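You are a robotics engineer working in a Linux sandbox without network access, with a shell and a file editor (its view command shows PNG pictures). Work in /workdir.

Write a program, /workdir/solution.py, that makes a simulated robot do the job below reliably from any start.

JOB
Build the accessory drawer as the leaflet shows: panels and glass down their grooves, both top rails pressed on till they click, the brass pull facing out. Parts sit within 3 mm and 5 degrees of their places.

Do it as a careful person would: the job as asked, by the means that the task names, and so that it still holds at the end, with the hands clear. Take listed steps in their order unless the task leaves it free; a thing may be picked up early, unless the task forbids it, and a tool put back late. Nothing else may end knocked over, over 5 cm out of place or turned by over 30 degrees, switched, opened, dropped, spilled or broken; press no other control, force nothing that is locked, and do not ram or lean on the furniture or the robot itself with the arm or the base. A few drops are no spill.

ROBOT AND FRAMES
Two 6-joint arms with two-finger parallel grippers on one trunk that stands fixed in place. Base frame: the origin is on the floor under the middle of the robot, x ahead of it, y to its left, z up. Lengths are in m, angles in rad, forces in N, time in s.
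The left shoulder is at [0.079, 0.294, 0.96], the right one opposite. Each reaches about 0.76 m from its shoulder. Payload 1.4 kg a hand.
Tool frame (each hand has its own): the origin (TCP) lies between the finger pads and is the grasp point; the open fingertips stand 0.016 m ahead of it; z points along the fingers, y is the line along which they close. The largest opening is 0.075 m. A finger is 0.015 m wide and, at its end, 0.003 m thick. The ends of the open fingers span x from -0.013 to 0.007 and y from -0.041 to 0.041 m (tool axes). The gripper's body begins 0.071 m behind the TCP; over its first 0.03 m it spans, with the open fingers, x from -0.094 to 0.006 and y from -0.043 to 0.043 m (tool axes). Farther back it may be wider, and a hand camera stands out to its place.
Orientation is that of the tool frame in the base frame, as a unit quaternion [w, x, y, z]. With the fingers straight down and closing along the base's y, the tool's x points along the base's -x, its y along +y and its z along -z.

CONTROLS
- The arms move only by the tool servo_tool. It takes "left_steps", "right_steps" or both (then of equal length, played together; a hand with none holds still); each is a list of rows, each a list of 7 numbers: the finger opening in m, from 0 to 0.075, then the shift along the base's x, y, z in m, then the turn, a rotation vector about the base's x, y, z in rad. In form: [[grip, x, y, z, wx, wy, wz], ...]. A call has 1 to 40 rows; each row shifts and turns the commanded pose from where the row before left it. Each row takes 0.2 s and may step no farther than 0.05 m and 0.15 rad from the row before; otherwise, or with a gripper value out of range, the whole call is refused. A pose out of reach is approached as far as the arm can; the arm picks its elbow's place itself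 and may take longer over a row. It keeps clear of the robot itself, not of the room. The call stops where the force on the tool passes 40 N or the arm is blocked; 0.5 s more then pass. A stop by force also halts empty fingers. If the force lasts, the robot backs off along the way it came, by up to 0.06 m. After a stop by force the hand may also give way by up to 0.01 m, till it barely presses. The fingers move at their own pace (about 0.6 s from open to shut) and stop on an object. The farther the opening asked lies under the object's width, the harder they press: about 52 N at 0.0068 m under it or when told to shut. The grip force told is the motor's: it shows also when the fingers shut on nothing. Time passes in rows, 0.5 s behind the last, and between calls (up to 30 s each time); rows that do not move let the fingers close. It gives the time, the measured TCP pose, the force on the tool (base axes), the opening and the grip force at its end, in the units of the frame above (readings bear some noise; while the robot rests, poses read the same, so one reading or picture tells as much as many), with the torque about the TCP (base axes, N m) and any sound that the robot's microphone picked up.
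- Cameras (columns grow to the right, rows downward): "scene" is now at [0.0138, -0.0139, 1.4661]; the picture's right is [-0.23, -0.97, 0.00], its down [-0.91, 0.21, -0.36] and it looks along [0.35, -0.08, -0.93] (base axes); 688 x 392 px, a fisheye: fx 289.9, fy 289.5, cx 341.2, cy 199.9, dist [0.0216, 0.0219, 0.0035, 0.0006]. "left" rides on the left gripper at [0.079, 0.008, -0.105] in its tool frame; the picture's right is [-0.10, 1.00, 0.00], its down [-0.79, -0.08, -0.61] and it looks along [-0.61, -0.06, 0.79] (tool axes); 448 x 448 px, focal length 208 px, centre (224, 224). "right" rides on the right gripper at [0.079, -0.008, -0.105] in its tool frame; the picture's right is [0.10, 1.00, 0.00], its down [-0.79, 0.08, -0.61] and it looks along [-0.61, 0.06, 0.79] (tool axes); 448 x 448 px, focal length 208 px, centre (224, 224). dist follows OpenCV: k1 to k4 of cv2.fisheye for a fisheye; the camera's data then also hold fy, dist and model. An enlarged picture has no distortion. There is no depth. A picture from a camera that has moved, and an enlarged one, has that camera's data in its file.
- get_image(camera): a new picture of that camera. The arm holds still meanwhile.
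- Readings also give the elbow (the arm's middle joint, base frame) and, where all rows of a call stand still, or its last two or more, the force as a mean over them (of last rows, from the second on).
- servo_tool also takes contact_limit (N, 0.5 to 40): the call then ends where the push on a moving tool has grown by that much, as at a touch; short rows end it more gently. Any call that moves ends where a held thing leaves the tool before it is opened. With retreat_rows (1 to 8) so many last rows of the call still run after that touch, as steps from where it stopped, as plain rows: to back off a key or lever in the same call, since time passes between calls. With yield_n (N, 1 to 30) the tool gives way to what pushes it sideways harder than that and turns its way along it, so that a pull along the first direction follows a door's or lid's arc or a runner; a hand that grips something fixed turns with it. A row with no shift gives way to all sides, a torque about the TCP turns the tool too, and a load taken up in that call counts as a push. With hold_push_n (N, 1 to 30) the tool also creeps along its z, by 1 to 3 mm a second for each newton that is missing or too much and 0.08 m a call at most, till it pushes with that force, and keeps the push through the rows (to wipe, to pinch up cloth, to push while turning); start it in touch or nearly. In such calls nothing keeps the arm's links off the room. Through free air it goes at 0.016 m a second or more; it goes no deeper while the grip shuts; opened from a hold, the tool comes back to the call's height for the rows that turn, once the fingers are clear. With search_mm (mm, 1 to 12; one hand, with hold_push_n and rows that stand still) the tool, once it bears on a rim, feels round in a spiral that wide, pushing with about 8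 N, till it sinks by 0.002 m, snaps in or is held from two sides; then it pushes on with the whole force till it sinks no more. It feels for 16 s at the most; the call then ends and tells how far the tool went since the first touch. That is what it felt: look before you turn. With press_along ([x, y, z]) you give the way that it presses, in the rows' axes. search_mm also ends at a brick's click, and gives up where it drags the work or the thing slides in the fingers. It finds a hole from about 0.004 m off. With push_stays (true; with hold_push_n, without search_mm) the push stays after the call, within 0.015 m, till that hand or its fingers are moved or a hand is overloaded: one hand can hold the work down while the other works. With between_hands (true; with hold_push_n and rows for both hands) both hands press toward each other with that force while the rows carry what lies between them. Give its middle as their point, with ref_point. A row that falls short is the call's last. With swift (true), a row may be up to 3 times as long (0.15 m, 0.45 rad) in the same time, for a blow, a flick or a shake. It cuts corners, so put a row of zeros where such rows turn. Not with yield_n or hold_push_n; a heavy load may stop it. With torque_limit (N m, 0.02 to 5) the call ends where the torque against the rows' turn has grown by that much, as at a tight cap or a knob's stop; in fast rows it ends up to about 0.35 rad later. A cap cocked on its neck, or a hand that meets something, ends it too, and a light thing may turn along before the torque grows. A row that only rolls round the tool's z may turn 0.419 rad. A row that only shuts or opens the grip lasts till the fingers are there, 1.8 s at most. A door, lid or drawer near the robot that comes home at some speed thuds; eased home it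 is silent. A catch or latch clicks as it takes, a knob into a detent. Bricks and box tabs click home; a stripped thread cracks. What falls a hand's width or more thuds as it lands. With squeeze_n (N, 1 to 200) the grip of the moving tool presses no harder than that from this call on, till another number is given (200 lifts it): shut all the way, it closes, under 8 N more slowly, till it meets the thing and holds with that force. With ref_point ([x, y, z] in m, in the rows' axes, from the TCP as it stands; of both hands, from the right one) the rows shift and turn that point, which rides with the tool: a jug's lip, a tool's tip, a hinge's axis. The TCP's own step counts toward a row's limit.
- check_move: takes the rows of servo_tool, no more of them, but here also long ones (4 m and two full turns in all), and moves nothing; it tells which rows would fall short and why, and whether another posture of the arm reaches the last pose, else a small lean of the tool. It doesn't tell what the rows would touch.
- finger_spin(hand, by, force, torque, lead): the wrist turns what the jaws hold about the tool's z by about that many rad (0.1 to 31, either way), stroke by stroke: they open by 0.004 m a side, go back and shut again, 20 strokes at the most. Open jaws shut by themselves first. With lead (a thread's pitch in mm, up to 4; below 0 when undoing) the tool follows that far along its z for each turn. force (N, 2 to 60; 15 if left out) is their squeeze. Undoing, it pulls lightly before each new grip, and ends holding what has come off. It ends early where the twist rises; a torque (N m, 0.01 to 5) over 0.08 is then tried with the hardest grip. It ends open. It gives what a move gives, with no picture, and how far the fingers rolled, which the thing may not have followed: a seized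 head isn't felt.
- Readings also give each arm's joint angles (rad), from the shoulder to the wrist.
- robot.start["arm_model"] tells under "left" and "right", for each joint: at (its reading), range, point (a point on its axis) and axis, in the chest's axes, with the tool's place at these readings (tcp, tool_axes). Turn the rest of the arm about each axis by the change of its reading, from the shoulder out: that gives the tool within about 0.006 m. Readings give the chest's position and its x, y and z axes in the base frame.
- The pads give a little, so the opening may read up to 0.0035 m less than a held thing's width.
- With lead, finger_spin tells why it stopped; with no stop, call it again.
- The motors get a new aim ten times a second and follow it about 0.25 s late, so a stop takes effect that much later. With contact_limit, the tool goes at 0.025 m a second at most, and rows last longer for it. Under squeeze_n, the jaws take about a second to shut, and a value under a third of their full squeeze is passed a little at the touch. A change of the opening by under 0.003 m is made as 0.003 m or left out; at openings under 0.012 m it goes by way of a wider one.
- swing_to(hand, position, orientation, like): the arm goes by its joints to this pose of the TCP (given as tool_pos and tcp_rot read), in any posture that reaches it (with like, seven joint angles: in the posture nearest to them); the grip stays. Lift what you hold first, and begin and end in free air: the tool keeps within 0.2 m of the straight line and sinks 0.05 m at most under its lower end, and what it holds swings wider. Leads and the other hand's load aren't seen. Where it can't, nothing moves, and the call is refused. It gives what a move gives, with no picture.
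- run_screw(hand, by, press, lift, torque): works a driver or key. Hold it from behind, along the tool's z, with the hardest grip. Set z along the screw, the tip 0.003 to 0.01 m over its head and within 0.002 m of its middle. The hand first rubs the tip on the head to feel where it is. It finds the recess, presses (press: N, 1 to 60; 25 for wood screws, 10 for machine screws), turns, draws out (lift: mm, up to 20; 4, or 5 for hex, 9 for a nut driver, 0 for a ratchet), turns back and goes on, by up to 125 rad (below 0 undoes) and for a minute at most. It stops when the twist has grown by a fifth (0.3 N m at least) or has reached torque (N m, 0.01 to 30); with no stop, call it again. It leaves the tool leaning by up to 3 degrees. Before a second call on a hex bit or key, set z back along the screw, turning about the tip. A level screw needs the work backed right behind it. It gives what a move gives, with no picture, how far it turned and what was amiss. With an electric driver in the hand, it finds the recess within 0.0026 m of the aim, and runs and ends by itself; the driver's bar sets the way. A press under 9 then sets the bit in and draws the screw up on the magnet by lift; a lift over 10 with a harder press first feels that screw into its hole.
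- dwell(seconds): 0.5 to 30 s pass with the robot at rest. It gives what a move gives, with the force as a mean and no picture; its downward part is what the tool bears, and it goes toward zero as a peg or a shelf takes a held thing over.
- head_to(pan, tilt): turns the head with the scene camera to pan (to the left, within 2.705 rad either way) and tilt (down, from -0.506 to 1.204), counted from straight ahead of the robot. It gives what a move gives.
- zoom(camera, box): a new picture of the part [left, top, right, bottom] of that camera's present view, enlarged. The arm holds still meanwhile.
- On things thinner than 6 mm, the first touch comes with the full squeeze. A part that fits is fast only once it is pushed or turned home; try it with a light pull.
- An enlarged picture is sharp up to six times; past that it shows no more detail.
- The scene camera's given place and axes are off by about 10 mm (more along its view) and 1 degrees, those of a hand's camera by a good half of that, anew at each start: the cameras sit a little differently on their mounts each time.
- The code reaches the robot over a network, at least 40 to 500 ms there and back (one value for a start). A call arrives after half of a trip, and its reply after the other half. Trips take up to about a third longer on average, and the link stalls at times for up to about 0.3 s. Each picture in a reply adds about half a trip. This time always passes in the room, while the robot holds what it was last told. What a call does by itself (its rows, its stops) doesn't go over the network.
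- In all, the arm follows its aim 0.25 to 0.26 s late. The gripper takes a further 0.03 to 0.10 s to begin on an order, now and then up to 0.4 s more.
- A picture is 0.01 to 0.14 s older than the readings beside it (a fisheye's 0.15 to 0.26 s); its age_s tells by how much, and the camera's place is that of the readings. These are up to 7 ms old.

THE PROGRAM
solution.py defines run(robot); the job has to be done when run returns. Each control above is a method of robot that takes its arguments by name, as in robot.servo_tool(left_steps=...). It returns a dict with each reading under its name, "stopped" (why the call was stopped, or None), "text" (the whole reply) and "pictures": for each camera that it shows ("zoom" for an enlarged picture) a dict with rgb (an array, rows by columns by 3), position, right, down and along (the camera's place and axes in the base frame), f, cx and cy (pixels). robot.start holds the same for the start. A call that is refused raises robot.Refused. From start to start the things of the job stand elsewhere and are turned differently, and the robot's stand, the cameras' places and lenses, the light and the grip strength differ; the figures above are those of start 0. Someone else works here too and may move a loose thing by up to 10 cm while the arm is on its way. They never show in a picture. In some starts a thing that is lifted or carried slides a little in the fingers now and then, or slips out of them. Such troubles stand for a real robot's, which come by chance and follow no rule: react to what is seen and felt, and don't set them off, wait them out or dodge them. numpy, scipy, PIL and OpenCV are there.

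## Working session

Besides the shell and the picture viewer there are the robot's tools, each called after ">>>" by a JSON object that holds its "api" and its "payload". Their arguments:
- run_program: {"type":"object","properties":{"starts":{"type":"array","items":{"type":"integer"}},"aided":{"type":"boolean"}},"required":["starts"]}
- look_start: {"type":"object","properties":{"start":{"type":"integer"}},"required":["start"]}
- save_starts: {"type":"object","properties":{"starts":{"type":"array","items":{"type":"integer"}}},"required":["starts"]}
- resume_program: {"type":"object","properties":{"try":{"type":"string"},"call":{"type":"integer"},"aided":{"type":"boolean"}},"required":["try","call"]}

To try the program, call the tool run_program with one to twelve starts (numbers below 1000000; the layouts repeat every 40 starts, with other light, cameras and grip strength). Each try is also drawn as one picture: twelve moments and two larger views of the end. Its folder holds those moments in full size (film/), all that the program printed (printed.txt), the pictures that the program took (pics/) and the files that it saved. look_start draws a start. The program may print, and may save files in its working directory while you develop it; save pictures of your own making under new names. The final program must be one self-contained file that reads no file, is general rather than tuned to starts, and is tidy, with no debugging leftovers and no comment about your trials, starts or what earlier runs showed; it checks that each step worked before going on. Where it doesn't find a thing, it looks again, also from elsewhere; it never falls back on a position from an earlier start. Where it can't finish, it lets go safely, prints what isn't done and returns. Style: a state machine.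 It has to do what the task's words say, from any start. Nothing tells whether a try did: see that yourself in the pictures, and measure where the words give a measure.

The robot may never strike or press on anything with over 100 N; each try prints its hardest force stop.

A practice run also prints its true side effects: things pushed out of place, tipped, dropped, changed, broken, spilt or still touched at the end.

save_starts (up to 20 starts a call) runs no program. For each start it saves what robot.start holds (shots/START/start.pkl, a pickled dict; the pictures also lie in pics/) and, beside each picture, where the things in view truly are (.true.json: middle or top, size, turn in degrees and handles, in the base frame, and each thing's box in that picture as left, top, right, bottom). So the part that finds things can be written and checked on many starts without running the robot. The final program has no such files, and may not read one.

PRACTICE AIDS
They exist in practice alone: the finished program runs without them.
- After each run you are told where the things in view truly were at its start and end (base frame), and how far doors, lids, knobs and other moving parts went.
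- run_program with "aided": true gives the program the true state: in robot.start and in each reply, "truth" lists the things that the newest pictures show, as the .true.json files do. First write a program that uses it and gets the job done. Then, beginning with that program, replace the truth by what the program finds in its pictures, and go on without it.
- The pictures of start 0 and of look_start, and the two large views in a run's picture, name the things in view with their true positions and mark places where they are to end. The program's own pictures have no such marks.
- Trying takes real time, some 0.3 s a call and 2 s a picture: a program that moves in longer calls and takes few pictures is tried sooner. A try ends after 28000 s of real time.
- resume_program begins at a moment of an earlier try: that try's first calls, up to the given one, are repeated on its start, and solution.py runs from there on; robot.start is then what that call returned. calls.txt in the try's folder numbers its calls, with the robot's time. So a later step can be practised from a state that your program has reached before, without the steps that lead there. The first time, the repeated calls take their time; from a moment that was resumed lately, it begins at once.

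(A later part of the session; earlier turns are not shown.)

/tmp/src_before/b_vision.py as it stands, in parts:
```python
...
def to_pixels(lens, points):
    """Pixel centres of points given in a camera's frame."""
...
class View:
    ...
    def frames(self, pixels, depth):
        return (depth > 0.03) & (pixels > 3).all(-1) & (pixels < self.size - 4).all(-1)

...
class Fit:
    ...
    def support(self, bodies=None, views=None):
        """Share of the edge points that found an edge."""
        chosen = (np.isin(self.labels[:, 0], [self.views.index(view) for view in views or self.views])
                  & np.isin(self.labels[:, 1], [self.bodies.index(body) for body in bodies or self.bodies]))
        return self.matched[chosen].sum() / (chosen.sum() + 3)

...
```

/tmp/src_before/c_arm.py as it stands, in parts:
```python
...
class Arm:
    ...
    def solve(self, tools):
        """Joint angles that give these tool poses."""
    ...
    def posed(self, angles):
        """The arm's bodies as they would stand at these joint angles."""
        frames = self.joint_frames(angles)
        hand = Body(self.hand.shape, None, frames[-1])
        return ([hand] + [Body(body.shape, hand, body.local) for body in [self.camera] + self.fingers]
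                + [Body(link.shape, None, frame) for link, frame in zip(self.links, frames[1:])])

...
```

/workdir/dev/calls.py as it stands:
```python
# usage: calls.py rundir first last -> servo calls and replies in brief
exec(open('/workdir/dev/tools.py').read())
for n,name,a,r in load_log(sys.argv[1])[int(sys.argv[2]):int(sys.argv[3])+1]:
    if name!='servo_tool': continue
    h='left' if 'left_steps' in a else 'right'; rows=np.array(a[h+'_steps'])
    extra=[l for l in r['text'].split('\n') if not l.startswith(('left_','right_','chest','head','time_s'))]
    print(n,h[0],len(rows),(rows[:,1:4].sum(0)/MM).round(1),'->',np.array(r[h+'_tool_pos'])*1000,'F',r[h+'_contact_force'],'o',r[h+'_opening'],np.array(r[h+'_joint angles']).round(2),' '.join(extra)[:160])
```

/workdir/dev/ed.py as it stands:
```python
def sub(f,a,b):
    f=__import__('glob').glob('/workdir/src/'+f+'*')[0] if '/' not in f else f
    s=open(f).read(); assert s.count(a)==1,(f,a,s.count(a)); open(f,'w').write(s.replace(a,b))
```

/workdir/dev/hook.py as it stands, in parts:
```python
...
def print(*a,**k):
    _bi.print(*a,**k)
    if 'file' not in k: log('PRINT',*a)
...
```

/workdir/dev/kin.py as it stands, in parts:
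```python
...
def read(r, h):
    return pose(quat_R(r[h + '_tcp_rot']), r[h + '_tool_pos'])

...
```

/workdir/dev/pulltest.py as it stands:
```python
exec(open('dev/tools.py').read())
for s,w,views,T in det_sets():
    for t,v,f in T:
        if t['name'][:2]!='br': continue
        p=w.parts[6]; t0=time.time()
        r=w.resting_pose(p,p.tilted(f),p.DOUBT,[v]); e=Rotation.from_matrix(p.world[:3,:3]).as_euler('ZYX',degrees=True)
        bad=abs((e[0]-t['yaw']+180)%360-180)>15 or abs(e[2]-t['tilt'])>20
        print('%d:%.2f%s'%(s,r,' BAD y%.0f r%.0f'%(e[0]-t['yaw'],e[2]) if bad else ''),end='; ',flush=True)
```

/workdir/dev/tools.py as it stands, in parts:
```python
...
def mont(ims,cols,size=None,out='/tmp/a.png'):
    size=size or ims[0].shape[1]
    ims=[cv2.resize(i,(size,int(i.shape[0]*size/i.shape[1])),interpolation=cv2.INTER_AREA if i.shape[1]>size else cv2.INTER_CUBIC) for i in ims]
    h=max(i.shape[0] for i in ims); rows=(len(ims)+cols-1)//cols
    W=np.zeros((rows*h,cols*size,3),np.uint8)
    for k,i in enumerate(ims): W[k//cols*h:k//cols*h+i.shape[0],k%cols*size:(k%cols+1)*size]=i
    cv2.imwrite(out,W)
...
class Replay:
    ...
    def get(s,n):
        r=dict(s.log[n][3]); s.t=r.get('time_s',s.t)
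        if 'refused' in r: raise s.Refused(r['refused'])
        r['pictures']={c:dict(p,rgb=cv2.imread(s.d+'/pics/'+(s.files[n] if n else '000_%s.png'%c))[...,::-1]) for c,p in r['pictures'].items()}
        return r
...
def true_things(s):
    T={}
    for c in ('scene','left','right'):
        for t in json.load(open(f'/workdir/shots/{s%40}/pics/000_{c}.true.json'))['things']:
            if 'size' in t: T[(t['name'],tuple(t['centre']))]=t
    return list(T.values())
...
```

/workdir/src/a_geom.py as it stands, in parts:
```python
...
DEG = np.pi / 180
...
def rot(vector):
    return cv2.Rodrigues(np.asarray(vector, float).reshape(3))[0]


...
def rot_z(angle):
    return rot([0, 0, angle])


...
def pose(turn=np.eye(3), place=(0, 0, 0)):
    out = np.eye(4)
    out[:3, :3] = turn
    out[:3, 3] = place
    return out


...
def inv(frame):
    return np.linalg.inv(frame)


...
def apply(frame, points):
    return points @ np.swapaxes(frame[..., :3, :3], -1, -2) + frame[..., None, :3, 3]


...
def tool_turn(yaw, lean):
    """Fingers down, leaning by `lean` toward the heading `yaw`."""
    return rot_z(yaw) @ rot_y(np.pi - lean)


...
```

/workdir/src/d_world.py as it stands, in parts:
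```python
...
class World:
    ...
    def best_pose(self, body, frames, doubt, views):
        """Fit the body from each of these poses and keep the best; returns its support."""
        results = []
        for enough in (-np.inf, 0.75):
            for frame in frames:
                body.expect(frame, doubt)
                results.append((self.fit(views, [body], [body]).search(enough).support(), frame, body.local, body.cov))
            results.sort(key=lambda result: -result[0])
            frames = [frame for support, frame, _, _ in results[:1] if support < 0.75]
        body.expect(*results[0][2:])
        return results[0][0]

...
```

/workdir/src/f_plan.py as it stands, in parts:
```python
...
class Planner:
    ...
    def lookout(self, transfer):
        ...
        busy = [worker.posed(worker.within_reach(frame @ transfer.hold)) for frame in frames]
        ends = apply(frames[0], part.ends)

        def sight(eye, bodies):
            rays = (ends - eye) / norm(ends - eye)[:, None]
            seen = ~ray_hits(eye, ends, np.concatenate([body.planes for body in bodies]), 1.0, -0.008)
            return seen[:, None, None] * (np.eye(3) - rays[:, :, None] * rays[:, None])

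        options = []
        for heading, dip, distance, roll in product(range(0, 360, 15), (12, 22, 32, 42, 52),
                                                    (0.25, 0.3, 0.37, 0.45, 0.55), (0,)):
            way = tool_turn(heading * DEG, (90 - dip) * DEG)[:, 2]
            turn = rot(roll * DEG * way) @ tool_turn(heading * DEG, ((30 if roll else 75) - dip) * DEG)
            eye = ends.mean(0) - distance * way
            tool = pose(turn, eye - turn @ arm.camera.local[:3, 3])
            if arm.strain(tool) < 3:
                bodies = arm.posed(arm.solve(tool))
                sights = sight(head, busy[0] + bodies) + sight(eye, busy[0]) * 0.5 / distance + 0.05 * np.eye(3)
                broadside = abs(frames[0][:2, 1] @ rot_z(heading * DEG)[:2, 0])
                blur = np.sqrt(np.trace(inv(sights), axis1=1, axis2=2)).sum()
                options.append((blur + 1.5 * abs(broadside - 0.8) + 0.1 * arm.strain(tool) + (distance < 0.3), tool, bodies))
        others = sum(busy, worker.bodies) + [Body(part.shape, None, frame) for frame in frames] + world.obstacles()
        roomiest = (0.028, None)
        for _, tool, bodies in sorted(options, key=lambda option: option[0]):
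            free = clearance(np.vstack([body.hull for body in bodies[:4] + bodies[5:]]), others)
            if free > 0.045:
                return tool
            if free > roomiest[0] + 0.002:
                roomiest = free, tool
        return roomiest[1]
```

View /workdir/start0/pics/000_left.png

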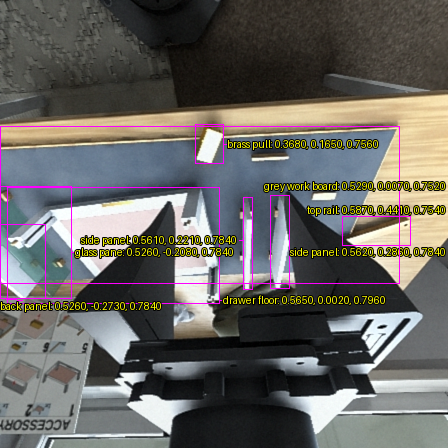

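```bash
cd /workdir && export OMP_NUM_THREADS=1 && python3 - <<'E'
exec(open('dev/ed.py').read())
s=open('src/f_plan.py').read()
a=s.index('        options = []\n        for heading, dip'); b=s.index('        others = sum(busy')
s=s[:a]+'''        options = []
        for heading, dip, distance, aside, roll in product(range(0, 360, 15), (12, 22, 32, 42, 52),
                                                           (0.25, 0.3, 0.37, 0.45, 0.55), (0, 20, -20), (0, 60, -60)):
            way = tool_turn(heading * DEG, (90 - dip) * DEG)[:, 2]
            turn = rot(roll * DEG * way) @ tool_turn((heading + aside) * DEG, (75 - dip) * DEG)
            eye = ends.mean(0) - distance * way
            tool = pose(turn, eye - turn @ arm.camera.local[:3, 3])
            strain = arm.strain(tool)
            if strain < 3 and np.ptp(np.clip(abs(to_pixels(arm.lens, apply(inv(tool @ arm.camera.local), ends)) - 224), 190, None)) == 0:
                bodies = arm.posed(arm.solve(tool))
                sights = sight(head, busy[0] + bodies) + sight(eye, busy[0]) * 0.5 / distance + 0.05 * np.eye(3)
                broadside = abs(frames[0][:2, 1] @ rot_z(heading * DEG)[:2, 0])
                blur = np.sqrt(np.trace(inv(sights), axis1=1, axis2=2)).sum()
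                awkward = 0.1 * strain + (distance < 0.3) + 0.5 * bool(aside) + bool(roll)
                options.append((blur + 1.5 * abs(broadside - 0.8) + awkward, tool, bodies))
'''+s[b:]
s=s.replace('''            strain = arm.strain(tool)
            if strain < 3 and np.ptp(np.clip(abs(to_pixels(arm.lens, apply(inv(tool @ arm.camera.local), ends)) - 224), 190, None)) == 0:
''','''            strain, seen = arm.strain(tool), apply(inv(tool @ arm.camera.local), ends)
            if strain < 3 and (abs(seen[:, :2]) < 0.9 * seen[:, 2:]).all():
''').replace("sight(eye, busy[0]) * 0.5","sight(eye, busy[0] + bodies[2:4]) * 0.5")
open('src/f_plan.py','w').write(s)
sub('d_',"results.sort(key=lambda result: -result[0])","results.sort(key=lambda result: 0.1 * (result[2][2, 2] < 0.5) - result[0])")
sub('d_','"""Fit the body from each of these poses and keep the best; returns its support."""','"""Fit the body from each of these poses and keep the best, an upright one if in doubt; returns its support."""')
E
dev/mk; (python3 dev/simplan.py 1 8 18 > /tmp/p1.txt &  python3 dev/simplan.py 24 26 34 > /tmp/p2.txt; wait); cat /tmp/p1.txt /tmp/p2.txt; python3 dev/pulltest.py
```

```text
1 DRAGL 2>-28,y0(l0) R0.9/29 L1.4/31 L0.3/28 R0.1/29 L0.3/28 R0.0/29 STAGER pull(11.8) R0.1/42 34s
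8 R0.5/29 L2.0/29 L0.1/28 R0.1/29 L1.4/29 R0.0/34 DRAGL 106>100,y-50(l0) L3.9/24 19s
18 DRAGR 90>0,y-50(l0) R0.7/36 R2.1/28 L0.1/28 R0.0/34 L0.1/29 R0.0/28 STAGEL pull(10.0) L0.1/31 35s
24 DRAGR 104>-40,y-50(l49) R0.1/36 L1.4/22 L0.5/29 R0.1/29 L0.3/29 R0.0/29 L0.3/34 27s
26 R0.0/29 R0.7/29 L0.3/28 R0.2/29 L0.3/28 R0.3/36 STAGEL pull(1.2) L1.2/28 28s
34 DRAGL -76>-100,y-50(l0) R0.0/29 R1.1/29 L0.3/25 R0.1/29 L0.3/28 R0.3/36 L0.6/29 26s
41:0.78 BAD y177 r172; 42:0.89; 43:0.77; 44:0.63; 45:0.69; 46:0.85; 48:0.74; 49:0.71; 50:0.72; 51:0.87; 52:0.75; 54:0.67; 
```

>>> {"api": "run_program", "payload": {"starts": [1,6,9,10,11,12], "aided": true}}

```text
start 1: the program ran to its end; ended at 683 s after 461 calls; force stops 0; side effects: none; picture: runs/018_start1/film.png
truly, at the start (base frame, m): drawer floor middle [0.478, -0.057, 0.796], turned -87.0 degrees; side panel middle [0.458, 0.181, 0.784], turned -89.0 degrees; side panel middle [0.457, 0.246, 0.784], turned -89.0 degrees; back panel middle [0.437, -0.314, 0.784], turned 1.0 degrees; glass pane middle [0.436, -0.249, 0.784], turned 1.0 degrees; brass pull middle [0.256, -0.067, 0.755], turned -118.0 degrees; top rail middle [0.423, 0.38, 0.757], turned 125.0 degrees; top rail middle [0.444, -0.435, 0.759], turned 61.0 degrees; grey work board middle [0.432, -0.034, 0.752], turned -89.0 degrees
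truly, at the end (base frame, m): drawer floor middle [0.434, -0.039, 0.796], turned -116.0 degrees; side panel middle [0.372, -0.163, 0.8], turned -116.0 degrees; side panel middle [0.497, 0.085, 0.8], turned -116.0 degrees; back panel middle [0.523, -0.082, 0.8], turned 64.0 degrees; glass pane middle [0.345, 0.006, 0.8], turned 64.0 degrees; brass pull middle [0.246, -0.062, 0.752], turned -115.0 degrees; top rail middle [0.496, 0.086, 0.842], turned 64.0 degrees; top rail middle [0.372, -0.163, 0.842], turned 63.0 degrees
check: the first side panel does not sit in its place
plan: no hand can bring the brass pull to its place
plan: no hand can bring the brass pull to its place
plan: no hand can bring the brass pull to its place
plan: no hand can bring the brass pull to its place
plan: no hand can bring the brass pull to its place
plan: no hand can bring the brass pull to its place
plan: no hand can bring the brass pull to its place
plan: no hand can bring the brass pull to its place
Not done: brass pull.

start 6: the program ran to its end; ended at 905 s after 564 calls; force stops 0; side effects: none; picture: runs/018_start6/film.png
truly, at the start (base frame, m): drawer floor middle [0.54, -0.123, 0.796], turned -90.0 degrees; side panel middle [0.569, 0.092, 0.784], turned -90.0 degrees; side panel middle [0.569, 0.157, 0.784], turned -90.0 degrees; back panel middle [0.54, -0.403, 0.784], turned 0.0 degrees; glass pane middle [0.54, -0.338, 0.784], turned 0.0 degrees; brass pull middle [0.51, 0.288, 0.756], turned -113.0 degrees; top rail middle [0.539, 0.232, 0.762], turned -90.0 degrees; top rail middle [0.493, -0.452, 0.76], turned -95.0 degrees
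truly, at the end (base frame, m): drawer floor middle [0.492, -0.118, 0.796], turned -120.0 degrees; side panel middle [0.424, -0.239, 0.8], turned -120.0 degrees; side panel middle [0.562, 0.002, 0.8], turned -120.0 degrees; back panel middle [0.579, -0.167, 0.8], turned 60.0 degrees; glass pane middle [0.406, -0.069, 0.8], turned 60.0 degrees; brass pull middle [0.4, -0.066, 0.824], turned -120.0 degrees; top rail middle [0.561, 0.002, 0.842], turned -120.0 degrees; top rail middle [0.423, -0.239, 0.842], turned -120.0 degrees
carry: the left arm was stopped: stopped in row 9 (left hand): the held thing left the tool; the commanded pose is now the measured one
descend: the fingers do not get round the brass pull
The drawer is built.

start 9: the program ran to its end; ended at 740 s after 547 calls; force stops 0; side effects: none; picture: runs/018_start9/film.png
truly, at the start (base frame, m): drawer floor middle [0.41, -0.123, 0.796], turned 79.0 degrees; side panel middle [0.419, 0.111, 0.784], turned -91.0 degrees; side panel middle [0.419, 0.176, 0.784], turned -91.0 degrees; back panel middle [0.384, -0.384, 0.784], turned -1.0 degrees; glass pane middle [0.385, -0.319, 0.784], turned -1.0 degrees; brass pull middle [0.233, 0.098, 0.756], turned 18.0 degrees; top rail middle [0.404, 0.339, 0.755], turned 38.0 degrees; top rail middle [0.371, -0.514, 0.754], turned -176.0 degrees; grey work board middle [0.387, -0.104, 0.752], turned -91.0 degrees
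truly, at the end (base frame, m): drawer floor middle [0.41, -0.123, 0.796], turned 79.0 degrees; side panel middle [0.384, -0.26, 0.8], turned -101.0 degrees; side panel middle [0.436, 0.013, 0.8], turned -101.0 degrees; back panel middle [0.312, -0.106, 0.8], turned 79.0 degrees; glass pane middle [0.508, -0.14, 0.8], turned 79.0 degrees; brass pull middle [0.514, -0.142, 0.824], turned 79.0 degrees; top rail middle [0.435, 0.014, 0.842], turned 79.0 degrees; top rail middle [0.384, -0.26, 0.842], turned -101.0 degrees
lift: the brass pull does not show in the hand
recover: the right arm was stopped: stopped in row 1 (right hand): the held thing left the tool; the commanded pose is now the measured one
The drawer is built.

start 10: the program ran to its end; ended at 736 s after 482 calls; force stops 0; side effects: none; picture: runs/018_start10/film.png
truly, at the start (base frame, m): drawer floor middle [0.367, 0.0, 0.796], turned 178.0 degrees; side panel middle [0.401, 0.241, 0.784], turned -91.0 degrees; side panel middle [0.401, 0.306, 0.784], turned -91.0 degrees; back panel middle [0.365, -0.253, 0.784], turned -1.0 degrees; glass pane middle [0.366, -0.188, 0.784], turned -1.0 degrees; brass pull middle [0.247, 0.23, 0.756], turned 163.0 degrees; top rail middle [0.372, 0.45, 0.756], turned 140.0 degrees; top rail middle [0.348, -0.412, 0.755], turned 126.0 degrees; grey work board middle [0.368, 0.027, 0.752], turned -91.0 degrees; olive lounge shorts middle [0.699, 0.235, 0.77], its own corners (two of the hem, then the upper outer ends) [[0.748, 0.226, 0.741], [0.744, 0.337, 0.741], [0.627, 0.36, 0.744], [0.602, 0.218, 0.743]], the middle of its top edge [0.676, 0.316, 0.741], 19% lying open
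truly, at the end (base frame, m): drawer floor middle [0.367, 0.0, 0.796], turned 178.0 degrees; side panel middle [0.228, 0.005, 0.8], turned 178.0 degrees; side panel middle [0.506, -0.003, 0.8], turned 178.0 degrees; back panel middle [0.364, -0.099, 0.8], turned -2.0 degrees; glass pane middle [0.369, 0.099, 0.8], turned -2.0 degrees; brass pull middle [0.37, 0.106, 0.824], turned 178.0 degrees; top rail middle [0.228, 0.004, 0.842], turned -2.0 degrees; top rail middle [0.506, -0.004, 0.842], turned 178.0 degrees
The drawer is built.

start 11: the program ran to its end; ended at 521 s after 402 calls; force stops 0; side effects: none; picture: runs/018_start11/film.png
truly, at the start (base frame, m): drawer floor middle [0.425, -0.19, 0.796], turned -90.0 degrees; side panel middle [0.455, 0.025, 0.784], turned -90.0 degrees; side panel middle [0.455, 0.09, 0.784], turned -90.0 degrees; back panel middle [0.425, -0.47, 0.784], turned 0.0 degrees; glass pane middle [0.425, -0.405, 0.784], turned 0.0 degrees; brass pull middle [0.278, 0.153, 0.756], turned -118.0 degrees; top rail middle [0.419, 0.254, 0.754], turned 125.0 degrees; top rail middle [0.428, -0.601, 0.754], turned 105.0 degrees; grey work board middle [0.425, -0.19, 0.752], turned -90.0 degrees
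truly, at the end (base frame, m): drawer floor middle [0.425, -0.19, 0.796], turned -90.0 degrees; side panel middle [0.424, -0.329, 0.8], turned -90.0 degrees; side panel middle [0.426, -0.052, 0.8], turned -90.0 degrees; back panel middle [0.524, -0.189, 0.8], turned 90.0 degrees; glass pane middle [0.326, -0.189, 0.8], turned 90.0 degrees; brass pull middle [0.319, -0.19, 0.824], turned -90.0 degrees; top rail middle [0.425, -0.051, 0.842], turned 90.0 degrees; top rail middle [0.425, -0.329, 0.842], turned 90.0 degrees
The drawer is built.

start 12: the program ran to its end; ended at 541 s after 484 calls; force stops 0; side effects: none; picture: runs/018_start12/film.png
truly, at the start (base frame, m): drawer floor middle [0.473, -0.058, 0.796], turned 81.0 degrees; side panel middle [0.468, 0.151, 0.784], turned -90.0 degrees; side panel middle [0.468, 0.216, 0.784], turned -90.0 degrees; back panel middle [0.44, -0.344, 0.784], turned 0.0 degrees; glass pane middle [0.44, -0.279, 0.784], turned 0.0 degrees; brass pull middle [0.297, -0.023, 0.756], turned -3.0 degrees; top rail middle [0.479, 0.363, 0.754], turned -125.0 degrees; top rail middle [0.35, -0.454, 0.76], turned 108.0 degrees; grey work board middle [0.439, -0.064, 0.752], turned -90.0 degrees
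truly, at the end (base frame, m): drawer floor middle [0.444, -0.057, 0.796], turned 82.0 degrees; side panel middle [0.426, -0.196, 0.8], turned -98.0 degrees; side panel middle [0.465, 0.08, 0.8], turned -98.0 degrees; back panel middle [0.347, -0.044, 0.8], turned 82.0 degrees; glass pane middle [0.543, -0.07, 0.8], turned 82.0 degrees; brass pull middle [0.297, -0.023, 0.756], turned -3.0 degrees; top rail middle [0.464, 0.08, 0.842], turned -98.0 degrees; top rail middle [0.425, -0.195, 0.842], turned 82.0 degrees
descend: the fingers do not get round the brass pull
grasp: the fingers did not shut squarely on the back panel
plan: no hand can bring the brass pull to its place
plan: no hand can bring the brass pull to its place
plan: no hand can bring the brass pull to its place
plan: no hand can bring the brass pull to its place
plan: no hand can bring the brass pull to its place
plan: no hand can bring the brass pull to its place
plan: no hand can bring the brass pull to its place
plan: no hand can bring the brass pull to its place
Not done: brass pull.
```

```bash
cd /workdir; n=$(grep -n "TASK brass" runs/018_start12/dbg.txt | head -1 | cut -d: -f1); sed -n "$((n-4)),$((n+32))p" runs/018_start12/dbg.txt | cut -c1-150; grep -n -E "TASK|PRINT" runs/018_start12/dbg.txt | cut -c1-170 | head -16; grep -B9 "PRINT grasp" runs/018_start12/dbg.txt | cut -c1-150; grep "best brass" runs/018_start12/dbg.txt | tail -3
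```

```text
   34 best second top rail 0.63 (366.0 -449.0 751.4 | y18.0 p-3.0 r7.4)
   35 best second top rail 0.57 (227.5 -573.2 752.5 | y90.0 p3.1 r-2.8)
   36 best brass pull 0.76 (285.2 -16.8 755.6 | y-2.3 p1.0 r12.7)
36 10s PLAN
TASK brass pull right to board take (-0.0 0.0 13.5 | y180.0 p0.0 r180.0) goal (350.0 -135.0 8.3 | y0.0 p0.0 r16.0) ()
36 10s APPROACH
   39 obs r[3.2 1.2 -1.6|9.8 -6.4 3.1] M 81
   39 best brass pull 0.88 (286.2 -14.8 750.2 | y-1.5 p2.5 r16.6)
39 46s DESCEND
   42 obsW r[3.0 1.0 -1.6|6.6 -6.0 6.6] M 81/96 T 61/67 d[0.3 0.8 0.5|2.5 -0.3 0.5]
   45 obsW r[2.6 2.7 -1.3|10.8 -7.9 -0.7] M 74/92 T 78/85 d[-0.0 -0.3 -0.3|-0.5 -0.2 -1.7]
   48 obs r[2.4 2.5 -1.1|9.8 -8.8 -1.5] M 72/95 T 81/84 d[-0.6 -0.2 -0.1|0.2 0.4 -0.6]
   51 obs r[2.4 2.4 -1.1|9.8 -9.3 -1.6] M 77/94 T 78/85 d[-0.2 -0.2 -0.1|0.2 -0.4 -0.4]
PRINT descend: the fingers do not get round the brass pull
51 58s RECOVER
   grip 0.0399
54 64s LOOK_ROUND
   58 best drawer floor 0.90 (461.1 -50.7 748.0 | y81.8 p0.0 r-0.0)
   59 best back panel 0.73 (431.4 -337.8 783.8 | y0.8 p-0.0 r-0.1)
   60 best back panel 0.73 (431.5 -338.0 783.5 | y0.8 p-0.0 r-0.1)
   61 best back panel 0.59 (316.3 -34.5 783.7 | y81.8 p0.0 r-0.3)
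   62 best back panel 0.62 (349.7 570.5 784.3 | y0.6 p-0.1 r7.9)
   63 best back panel 0.83 (229.4 -171.3 783.6 | y91.0 p-0.7 r8.3)
   64 best first side panel 0.98 (453.9 158.4 783.7 | y0.9 p0.2 r-0.1)
   65 best second side panel 0.97 (453.0 223.5 783.7 | y0.9 p0.2 r-0.0)
   66 best glass pane 0.95 (430.7 -272.6 783.7 | y0.8 p0.1 r-0.5)
   67 best first top rail 0.98 (462.6 371.3 752.8 | y145.1 p0.4 r0.3)
   68 best second top rail 0.98 (343.1 -449.4 759.4 | y18.3 p-3.4 r8.1)
   69 best brass pull 0.78 (285.7 -16.8 754.2 | y-2.3 p0.7 r12.9)
69 68s PLAN
TASK drawer floor left to board take (139.0 99.0 76.0 | y-0.0 p0.0 r180.0) goal (-4.1 6.5 0.0 | y170.8 p0.0 r-0.0) (3,)
69 68s APPROACH
   71 obs l[1.6 0.6 -2.4|11.2 -12.9 -0.0] M 80 T 80 d[-0.0 -0.0 0.3|0.9 -1.4 0.0]
71 86s DESCEND
   73 obs l[1.8 0.6 -2.3|11.5 -13.2 0.1] M 80 T 83 d[0.0 -0.0 -0.0|-0.2 -0.1 -0.0]
   75 obs l[1.8 0.6 -2.1|11.2 -13.3 -0.6] M 79 T 86 d[0.0 -0.0 -0.0|-0.0 -0.2 0.0]
75 91s GRASP
30:TASK brass pull right to board take (-0.0 0.0 13.5 | y180.0 p0.0 r180.0) goal (350.0 -135.0 8.3 | y0.0 p0.0 r16.0) ()
39:PRINT descend: the fingers do not get round the brass pull
56:TASK drawer floor left to board take (139.0 99.0 76.0 | y-0.0 p0.0 r180.0) goal (-4.1 6.5 0.0 | y170.8 p0.0 r-0.0) (3,)
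81:TASK back panel right to drawer floor take (-1.9 0.0 22.6 | y180.0 p7.0 r180.0) goal (0.0 99.0 51.6 | y0.0 p0.0 r0.0) ()
89:PRINT grasp: the fingers did not shut squarely on the back panel
109:TASK back panel right to drawer floor take (-1.9 0.0 22.6 | y180.0 p7.0 r180.0) goal (0.0 99.0 51.6 | y0.0 p0.0 r0.0) ()
158:TASK first side panel right to drawer floor take (-25.7 0.0 21.9 | y180.0 p42.0 r180.0) goal (-139.0 0.0 51.6 | y-90.0 p0.0 r0.0) ()
205:TASK second side panel left to drawer floor take (-3.9 0.0 23.0 | y180.0 p14.0 r180.0) goal (139.0 0.0 51.6 | y-90.0 p0.0 r0.0) ()
243:TASK glass pane right to drawer floor take (-24.2 0.0 22.5 | y180.0 p35.0 r180.0) goal (0.0 -99.0 51.6 | y0.0 p0.0 r0.0) ()
284:TASK first top rail left to drawer floor take (1.9 -0.0 12.4 | y-0.0 p7.0 r180.0) goal (139.0 0.0 94.0 | y90.0 p0.0 r0.0) ()
331:TASK second top rail right to drawer floor take (-0.0 0.0 11.8 | y180.0 p0.0 r180.0) goal (-139.0 0.0 94.0 | y-90.0 p0.0 r0.0) ()
372:PRINT plan: no hand can bring the brass pull to its place
379:PRINT plan: no hand can bring the brass pull to its place
385:PRINT plan: no hand can bring the brass pull to its place
391:PRINT plan: no hand can bring the brass pull to its place
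400:PRINT plan: no hand can bring the brass pull to its place
97 109s PLAN
TASK back panel right to drawer floor take (-1.9 0.0 22.6 | y180.0 p7.0 r180.0) goal (0.0 99.0 51.6 | y0.0 p0.0 r0.0) ()
97 109s APPROACH
   99 obsn r[-1.3 2.5 -1.0|3.1 6.2 0.8] M 83 T 71 d[-0.6 0.0 -0.4|-0.0 1.2 0.0]
99 125s DESCEND
   101 obsn r[-1.2 2.6 -1.1|3.7 6.0 0.5] M 88 T 70 d[0.3 0.0 -0.0|0.0 -0.6 -0.0]
   103 obsn r[-1.3 2.5 -1.2|3.5 6.6 0.8] M 86 T 54 d[-0.5 0.0 -0.2|-0.0 2.3 0.0]
103 132s GRASP
   grip 0.0
PRINT grasp: the fingers did not shut squarely on the back panel
   476 best brass pull 0.43 (434.6 -694.9 757.1 | y-63.9 p-0.4 r3.5)
   480 best brass pull 0.76 (285.0 -16.8 756.0 | y-2.5 p0.7 r12.3)
   484 best brass pull 0.76 (285.1 -16.8 755.7 | y-2.5 p0.9 r12.4)
```

```bash
cd /workdir && grep -B22 "PRINT check" runs/018_start1/dbg.txt | cut -c1-170;  grep "best brass" runs/018_start1/dbg.txt | awk 'NR%4==1' | head -12; grep -B12 "PRINT descend" runs/018_start6/dbg.txt | cut -c1-170
```

```text
      OFF [ -0.6   1.3 104.4  -0.7  -0.6 103.2] roll 0.5 lead [ 0. -0.  0.] inhand [0.5 -0.1 -0.1|-0.4 -0.7 -0.5]
   135 obs r[-1.0 -2.7 0.3|-3.5 -9.8 -10.1] M 93/96/93 T 00/91/74 d[-0.3 0.1 -0.1|-0.1 -1.0 -1.0]
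      OFF [ 1.1  0.7 76.   1.1  1.  75.5] roll -0.1 lead [-2. -1.  0.] inhand [0.2 0.1 -0.3|-0.5 -1.7 -1.5]
   139 obs r[-1.0 -2.7 0.3|-3.4 -9.9 -10.0] M 97/96/95 T 00/87/75 d[0.3 0.2 0.1|-0.4 0.6 -0.2]
      OFF [-1.7  1.1 73.2 -1.7  1.4 72.5] roll 0.1 lead [-1. -2.  4.] inhand [0.5 0.2 -0.1|-0.9 -1.0 -1.6]
   143 obs r[-1.0 -2.7 0.4|-3.4 -9.8 -9.8] M 97/96/95 T 00/87/85 d[0.2 -0.3 -0.1|0.6 0.4 1.4]
      OFF [-0.2 -0.3 78.2 -0.2 -0.3 78.8] roll 0.2 lead [ 0. -2.  3.] inhand [0.6 -0.1 -0.2|-0.3 -0.7 -0.2]
143 210s ENTER
   147 obs r[-1.1 -2.7 0.4|-3.4 -9.8 -9.7] M 96/97/96 T 00/85/69 d[-0.1 0.1 -0.0|-0.4 -0.1 -0.4]
      OFF [ 0.5  0.3 65.   0.5  0.2 66. ] roll 0.1 lead [-1. -2.  0.] inhand [0.5 0.0 -0.2|-0.8 -0.8 -0.6]
147 214s LOWER
   151 obs r[-1.1 -2.7 0.3|-3.5 -9.8 -9.6] M 96/86/77 T 00/93/95 d[-0.0 0.1 -0.0|-0.0 -0.0 -0.6]
      OFF [ 0.2 -0.   0.8  0.2 -0.1  1.6] roll -0.0 lead [-1. -1. -5.] inhand [0.5 0.1 -0.1|-1.7 -0.1 -1.2]
   155 obsW r[-0.3 -2.5 -0.4|-8.2 -9.1 -15.6] M 96/98/63 T 00/85/95 d[0.2 0.3 0.4|-1.2 -0.8 2.5]
      OFF [-1.2 -1.4  3.  -1.2  0.   3.4] roll 0.2 lead [ -1.  -1. -10.] inhand [0.7 0.3 0.3|-3.4 -1.0 1.3]
   159 obs r[-0.2 -2.4 -0.5|-9.0 -8.4 -15.7] M 95/98/64 T 00/88/92 d[-0.1 0.1 0.0|-0.0 -0.0 -0.3]
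      OFF [ 0.1 -0.1  2.1  0.1 -0.1  2.8] roll -0.1 lead [ -1.  -1. -17.] inhand [0.5 0.5 -0.1|-1.8 0.0 1.1]
159 226s RELEASE
   grip 0.0324
162 233s CHECK
   165 obs r[-0.1 -2.4 -0.6|-9.7 -7.8 -15.8] M 96/98/65 T 00/82/83 d[0.2 0.1 0.0|-0.0 -0.0 -0.8]
      OFF [0.1 0.1 2.2 0.1 0.1 2.6] roll 0.2 lead [0. 0. 0.] inhand [1.0 0.8 -0.4|-5.2 0.7 -51.4]
PRINT check: the first side panel does not sit in its place
   26 best brass pull 0.67 (252.4 -73.1 757.2 | y-121.0 p-0.1 r4.7)
   228 best brass pull 0.87 (243.3 -68.0 753.6 | y-115.2 p0.6 r-89.0)
   429 best brass pull 0.87 (242.4 -67.6 757.3 | y-115.0 p0.7 r-88.6)
   444 best brass pull 0.83 (243.5 -68.0 752.4 | y-115.3 p0.4 r89.9)
   461 best brass pull 0.87 (242.4 -67.6 757.2 | y-115.1 p0.7 r-88.6)
   466 best brass pull 0.46 (534.2 509.3 757.8 | y3.2 p4.2 r36.3)
   467 best brass pull 0.38 (758.4 176.8 760.8 | y115.5 p0.8 r31.4)
467 747s PLAN
TASK brass pull left to drawer floor take (-3.9 0.0 14.5 | y-0.0 p-14.0 r180.0) goal (0.0 -105.9 75.8 | y0.0 p0.0 r0.0) ()
467 747s APPROACH
   470 obs l[-3.5 -1.0 -2.3|6.3 1.9 5.0] M 88
   470 best brass pull 0.87 (522.8 263.6 753.3 | y-99.4 p-1.1 r16.4)
470 759s DESCEND
   473 obs l[-3.6 -0.7 -2.2|8.0 2.0 7.3] M 87/89 T 87/92 d[1.4 0.1 -0.2|0.1 0.0 -1.1]
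   476 obs l[-3.8 -0.9 -2.2|8.3 2.0 8.1] M 93/88 T 77/90 d[-0.8 0.6 -0.0|-0.0 0.3 -0.6]
   479 obs l[-3.7 -1.2 -2.2|7.0 1.6 6.8] M 93/90 T 72/89 d[0.2 -0.1 -0.0|-0.3 0.1 -0.8]
   482 obs l[-3.6 -1.1 -2.3|7.3 1.4 6.2] M 93/94 T 72/87 d[0.2 0.0 -0.0|-0.2 -0.0 -0.3]
PRINT descend: the fingers do not get round the brass pull
```

```bash
cd /workdir && export OMP_NUM_THREADS=1 && cat dev/replay.py; python3 dev/calls.py runs/018_start12 37 52; python3 dev/replay.py runs/018_start12 3 448 39,45,51
```

```text
# usage: replay.py rundir cols size n1 n2 ... [cur] [v] -> overlays of the fits that ended at these calls
exec(open('/workdir/dev/tools.py').read())
d=sys.argv[1]; cur='cur' in sys.argv; verbose='v' in sys.argv
cols,size=int(sys.argv[2]),int(sys.argv[3]); NS=[int(a) for a in sys.argv[4:] if a.isdigit()]
src=open('/workdir/solution.py' if cur else d+'/solution.py').read()
exec(compile(src,'solution.py','exec'))
R=Replay(d); Recorder=lambda r:r
log=(lambda *a: _bi.print(*a) if R.n>=min(NS)-3 else None) if verbose else (lambda *a:None)
IM={}
def draw(w,*a):
    if R.n in NS:
        f=_fits[-1]; IM[R.n]=[label(overlay(v,f.bodies,f.scenery,k=size/v.size[0],step=8),R.n) for v in f.views]
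_wrap(World,'observe',draw); _wrap(World,'best_pose',draw)
R.log=R.log[:max(NS)+1]
try: run(R)
except EndOfLog as e: _bi.print('end',e)
mont([i for n in NS for i in IM.get(n,[])],cols,size)
37 r 22 [ 146.8  512.6 -167.5] -> [284.6 -18.  824.2] F [-0.4, 0.2, 0.4] o 0.0399 [0.74 0.47 0.   1.92 0.61 1.4  0.79] right joints allow a turn about the tool's z of: [1.222, -2.967]
40 r 7 [  8.8   2.5 -25.3] -> [292.7 -16.1 797.9] F [-3.1, -1.8, 0.6] o 0.0399 [0.68 0.52 0.   2.   0.42 1.3  0.77] right joints allow a turn about the tool's z of: [1.222, -2.967]
43 r 5 [  0.2  -1.5 -18.6] -> [293.1 -17.1 780.6] F [0.9, 1.1, 2.2] o 0.0399 [0.67 0.57 0.   2.01 0.36 1.28 0.76] right joints allow a turn about the tool's z of: [1.222, -2.967]
46 r 4 [  3.2   4.  -10.2] -> [291.5 -15.9 776.1] F [-1.3, -2.5, 5.8] o 0.0399 [0.68 0.58 0.   2.01 0.35 1.3  0.77] right joints allow a turn about the tool's z of: [1.222, -2.967]
49 r 4 [ 4.   4.6 -6.6] -> [291.9 -15.3 775.3] F [-0.6, -4.4, 11.6] o 0.0403 [0.69 0.58 0.   2.   0.36 1.31 0.78] right joints allow a turn about the tool's z of: [1.222, -2.967]
52 r 5 [-8.9 -6.9 11.8] -> [291.3 -15.3 776.9] F [1.5, 0.1, 0.6] o 0.0399 [0.69 0.58 0.   2.   0.36 1.3  0.78] right joints allow a turn about the tool's z of: [1.222, -2.967]Traceback (most recent call last):
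  File "/workdir/dev/replay.py", line 14, in <module>
    R.log=R.log[:max(NS)+1]
                 ~~~^^^^
ValueError: max() iterable argument is empty
```

View /tmp/a.png

```text
The path /tmp/a.png does not exist. Please provide a valid path.
```

```bash
cd /workdir && export OMP_NUM_THREADS=1 && python3 dev/replay.py runs/018_start12 3 420 39 45 51
```

```text
descend: the fingers do not get round the brass pull
end (52, 'servo_tool')
```

View /tmp/a.png

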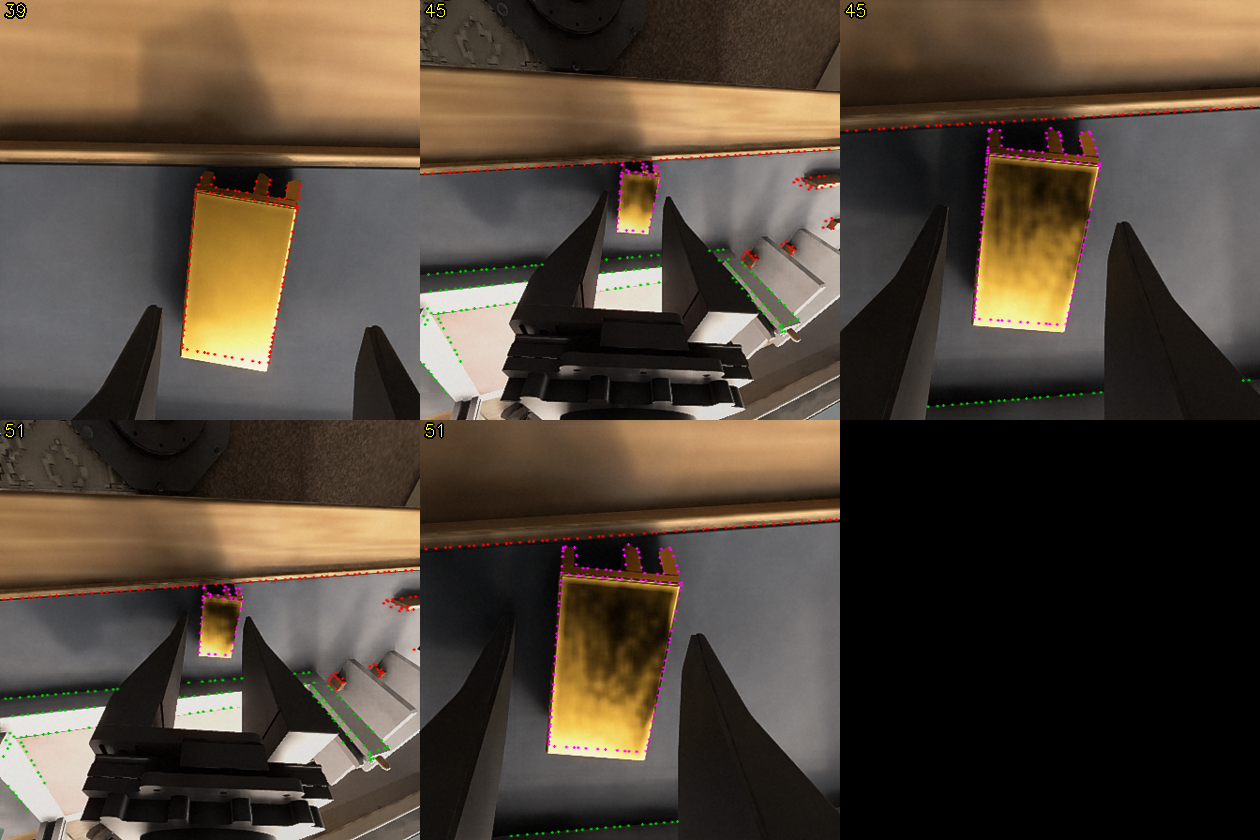

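```bash
cd /workdir && export OMP_NUM_THREADS=1 && grep -h -A3 "TASK brass" runs/01[568]*/dbg.txt | grep "best brass" | cut -c1-90; grep -h -A4 "TASK brass" runs/01[56]*/dbg.txt | grep "best brass" | cut -c1-90 | head; python3 - <<'E'
exec(open('/workdir/dev/tools.py').read())
print([t for t in true_things(12) if t['name'][0:2]=='br'])
ims=[]
for d,n in (('018_start12',51),('018_start6',482),('018_start6',470)):
    R=Replay('runs/'+d); p=list(R.get(n)['pictures'].values())[0]; ims.append(p['rgb'][...,::-1].copy()); print(p['f'])
mont([ims[0][90:400,60:370],ims[1][70:380,70:380]],2,640)
E
```

```text
   359 best brass pull [0.6  0.6  0.59] (240.4 -67.0 757.3 | y-115.2 p0.1 r1.0)
   373 best brass pull [0.59 0.58 0.58] (239.6 -66.5 756.5 | y-115.4 p-0.0 r2.9)
   388 best brass pull [0.56 0.56 0.56] (240.5 -67.3 756.7 | y-116.4 p-0.1 r3.5)
   403 best brass pull [0.57 0.55 0.55] (246.1 -69.5 756.3 | y63.9 p-0.5 r2.3)
   406 best brass pull [0.6  0.55 0.53] (239.5 -66.0 756.0 | y-116.0 p1.1 r0.5)
   409 best brass pull [0.64 0.62 0.62] (239.2 -66.3 757.0 | y64.0 p-0.8 r-0.4)
   412 best brass pull [0.65 0.64 0.62] (239.0 -66.6 757.5 | y64.0 p-0.2 r-0.7)
   427 best brass pull [0.6  0.57 0.57] (237.5 -64.6 756.4 | y63.5 p-0.8 r-2.9)
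   442 best brass pull [0.6  0.59 0.57] (243.1 -67.9 757.0 | y63.4 p-0.1 r2.7)
   459 best brass pull [0.62 0.61 0.61] (239.0 -65.6 756.5 | y63.2 p-0.8 r-0.2)
   350 best brass pull [0.85 0.83 0.79] (264.0 119.7 755.2 | y-154.5 p3.6 r2.0)
   458 best brass pull [0.97 0.96 0.96] (294.2 236.7 753.7 | y-69.1 p-1.4 r15.9)
   317 best brass pull 0.86 (275.7 -209.1 749.9 | y-47.1 p1.8 r18.0)
   339 best brass pull 0.75 (277.7 -212.9 759.4 | y-46.6 p-1.5 r8.7)
   359 best brass pull 0.93 (259.0 158.6 756.7 | y-168.1 p0.1 r10.7)
   390 best brass pull 0.87 (355.2 -273.8 752.2 | y0.2 p-2.1 r17.9)
   410 best brass pull 0.92 (355.7 -274.2 751.4 | y0.0 p-2.5 r16.3)
   348 best brass pull 0.86 (241.3 97.4 754.8 | y18.8 p0.7 r13.6)
   363 best brass pull 0.91 (244.0 96.1 756.0 | y17.8 p-0.0 r17.9)
   384 best brass pull 0.92 (243.8 95.6 755.9 | y16.7 p1.1 r17.6)
   405 best brass pull 0.92 (240.4 98.9 753.0 | y18.2 p0.3 r15.6)
   417 best brass pull 0.89 (243.9 96.2 756.4 | y18.1 p-0.3 r17.6)
   438 best brass pull 0.87 (244.0 96.3 756.4 | y18.0 p-0.2 r18.1)
   459 best brass pull 0.90 (244.1 96.2 756.2 | y18.1 p-0.3 r18.1)
   479 best brass pull 0.90 (244.0 96.1 756.7 | y18.1 p-0.2 r17.8)
   444 best brass pull 0.83 (243.5 -68.0 752.4 | y-115.3 p0.4 r89.9)
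   405 best brass pull 0.66 (245.6 234.8 753.1 | y162.6 p-0.7 r-3.3)
   408 best brass pull 0.70 (244.6 232.6 755.5 | y162.5 p-1.5 r12.0)
   411 best brass pull 0.71 (244.9 233.6 756.2 | y162.3 p-2.7 r14.7)
   340 best brass pull 0.95 (281.8 154.0 753.6 | y-118.7 p1.0 r15.9)
   39 best brass pull 0.88 (286.2 -14.8 750.2 | y-1.5 p2.5 r16.6)
   438 best brass pull 0.95 (508.3 283.0 752.9 | y-113.4 p-0.7 r15.9)
   470 best brass pull 0.87 (522.8 263.6 753.3 | y-99.4 p-1.1 r16.4)
   496 best brass pull 0.94 (522.7 259.2 753.5 | y-99.5 p-1.4 r16.0)
   381 best brass pull 0.73 (245.2 96.6 754.1 | y16.5 p-0.4 r14.3)
   411 best brass pull 0.69 (353.1 -334.4 753.0 | y-0.2 p-0.6 r17.2)
   435 best brass pull 0.80 (346.3 -333.0 754.1 | y3.7 p0.0 r15.6)
   359 best brass pull [0.6  0.6  0.59] (240.4 -67.0 757.3 | y-115.2 p0.1 r1.0)
   373 best brass pull [0.59 0.58 0.58] (239.6 -66.5 756.5 | y-115.4 p-0.0 r2.9)
   388 best brass pull [0.56 0.56 0.56] (240.5 -67.3 756.7 | y-116.4 p-0.1 r3.5)
   403 best brass pull [0.57 0.55 0.55] (246.1 -69.5 756.3 | y63.9 p-0.5 r2.3)
   406 best brass pull [0.6  0.55 0.53] (239.5 -66.0 756.0 | y-116.0 p1.1 r0.5)
   409 best brass pull [0.64 0.62 0.62] (239.2 -66.3 757.0 | y64.0 p-0.8 r-0.4)
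   412 best brass pull [0.65 0.64 0.62] (239.0 -66.6 757.5 | y64.0 p-0.2 r-0.7)
   427 best brass pull [0.6  0.57 0.57] (237.5 -64.6 756.4 | y63.5 p-0.8 r-2.9)
   442 best brass pull [0.6  0.59 0.57] (243.1 -67.9 757.0 | y63.4 p-0.1 r2.7)
   459 best brass pull [0.62 0.61 0.61] (239.0 -65.6 756.5 | y63.2 p-0.8 r-0.2)
[{'name': 'brass pull', 'centre': [0.297, -0.023, 0.756], 'size': [0.048, 0.025, 0.018], 'yaw': -3.0, 'tilt': 16, 'foot_top_z': [0.744, 0.768], 'box': [285, 109, 317, 152]}]
629.5
638.1
803.1
```

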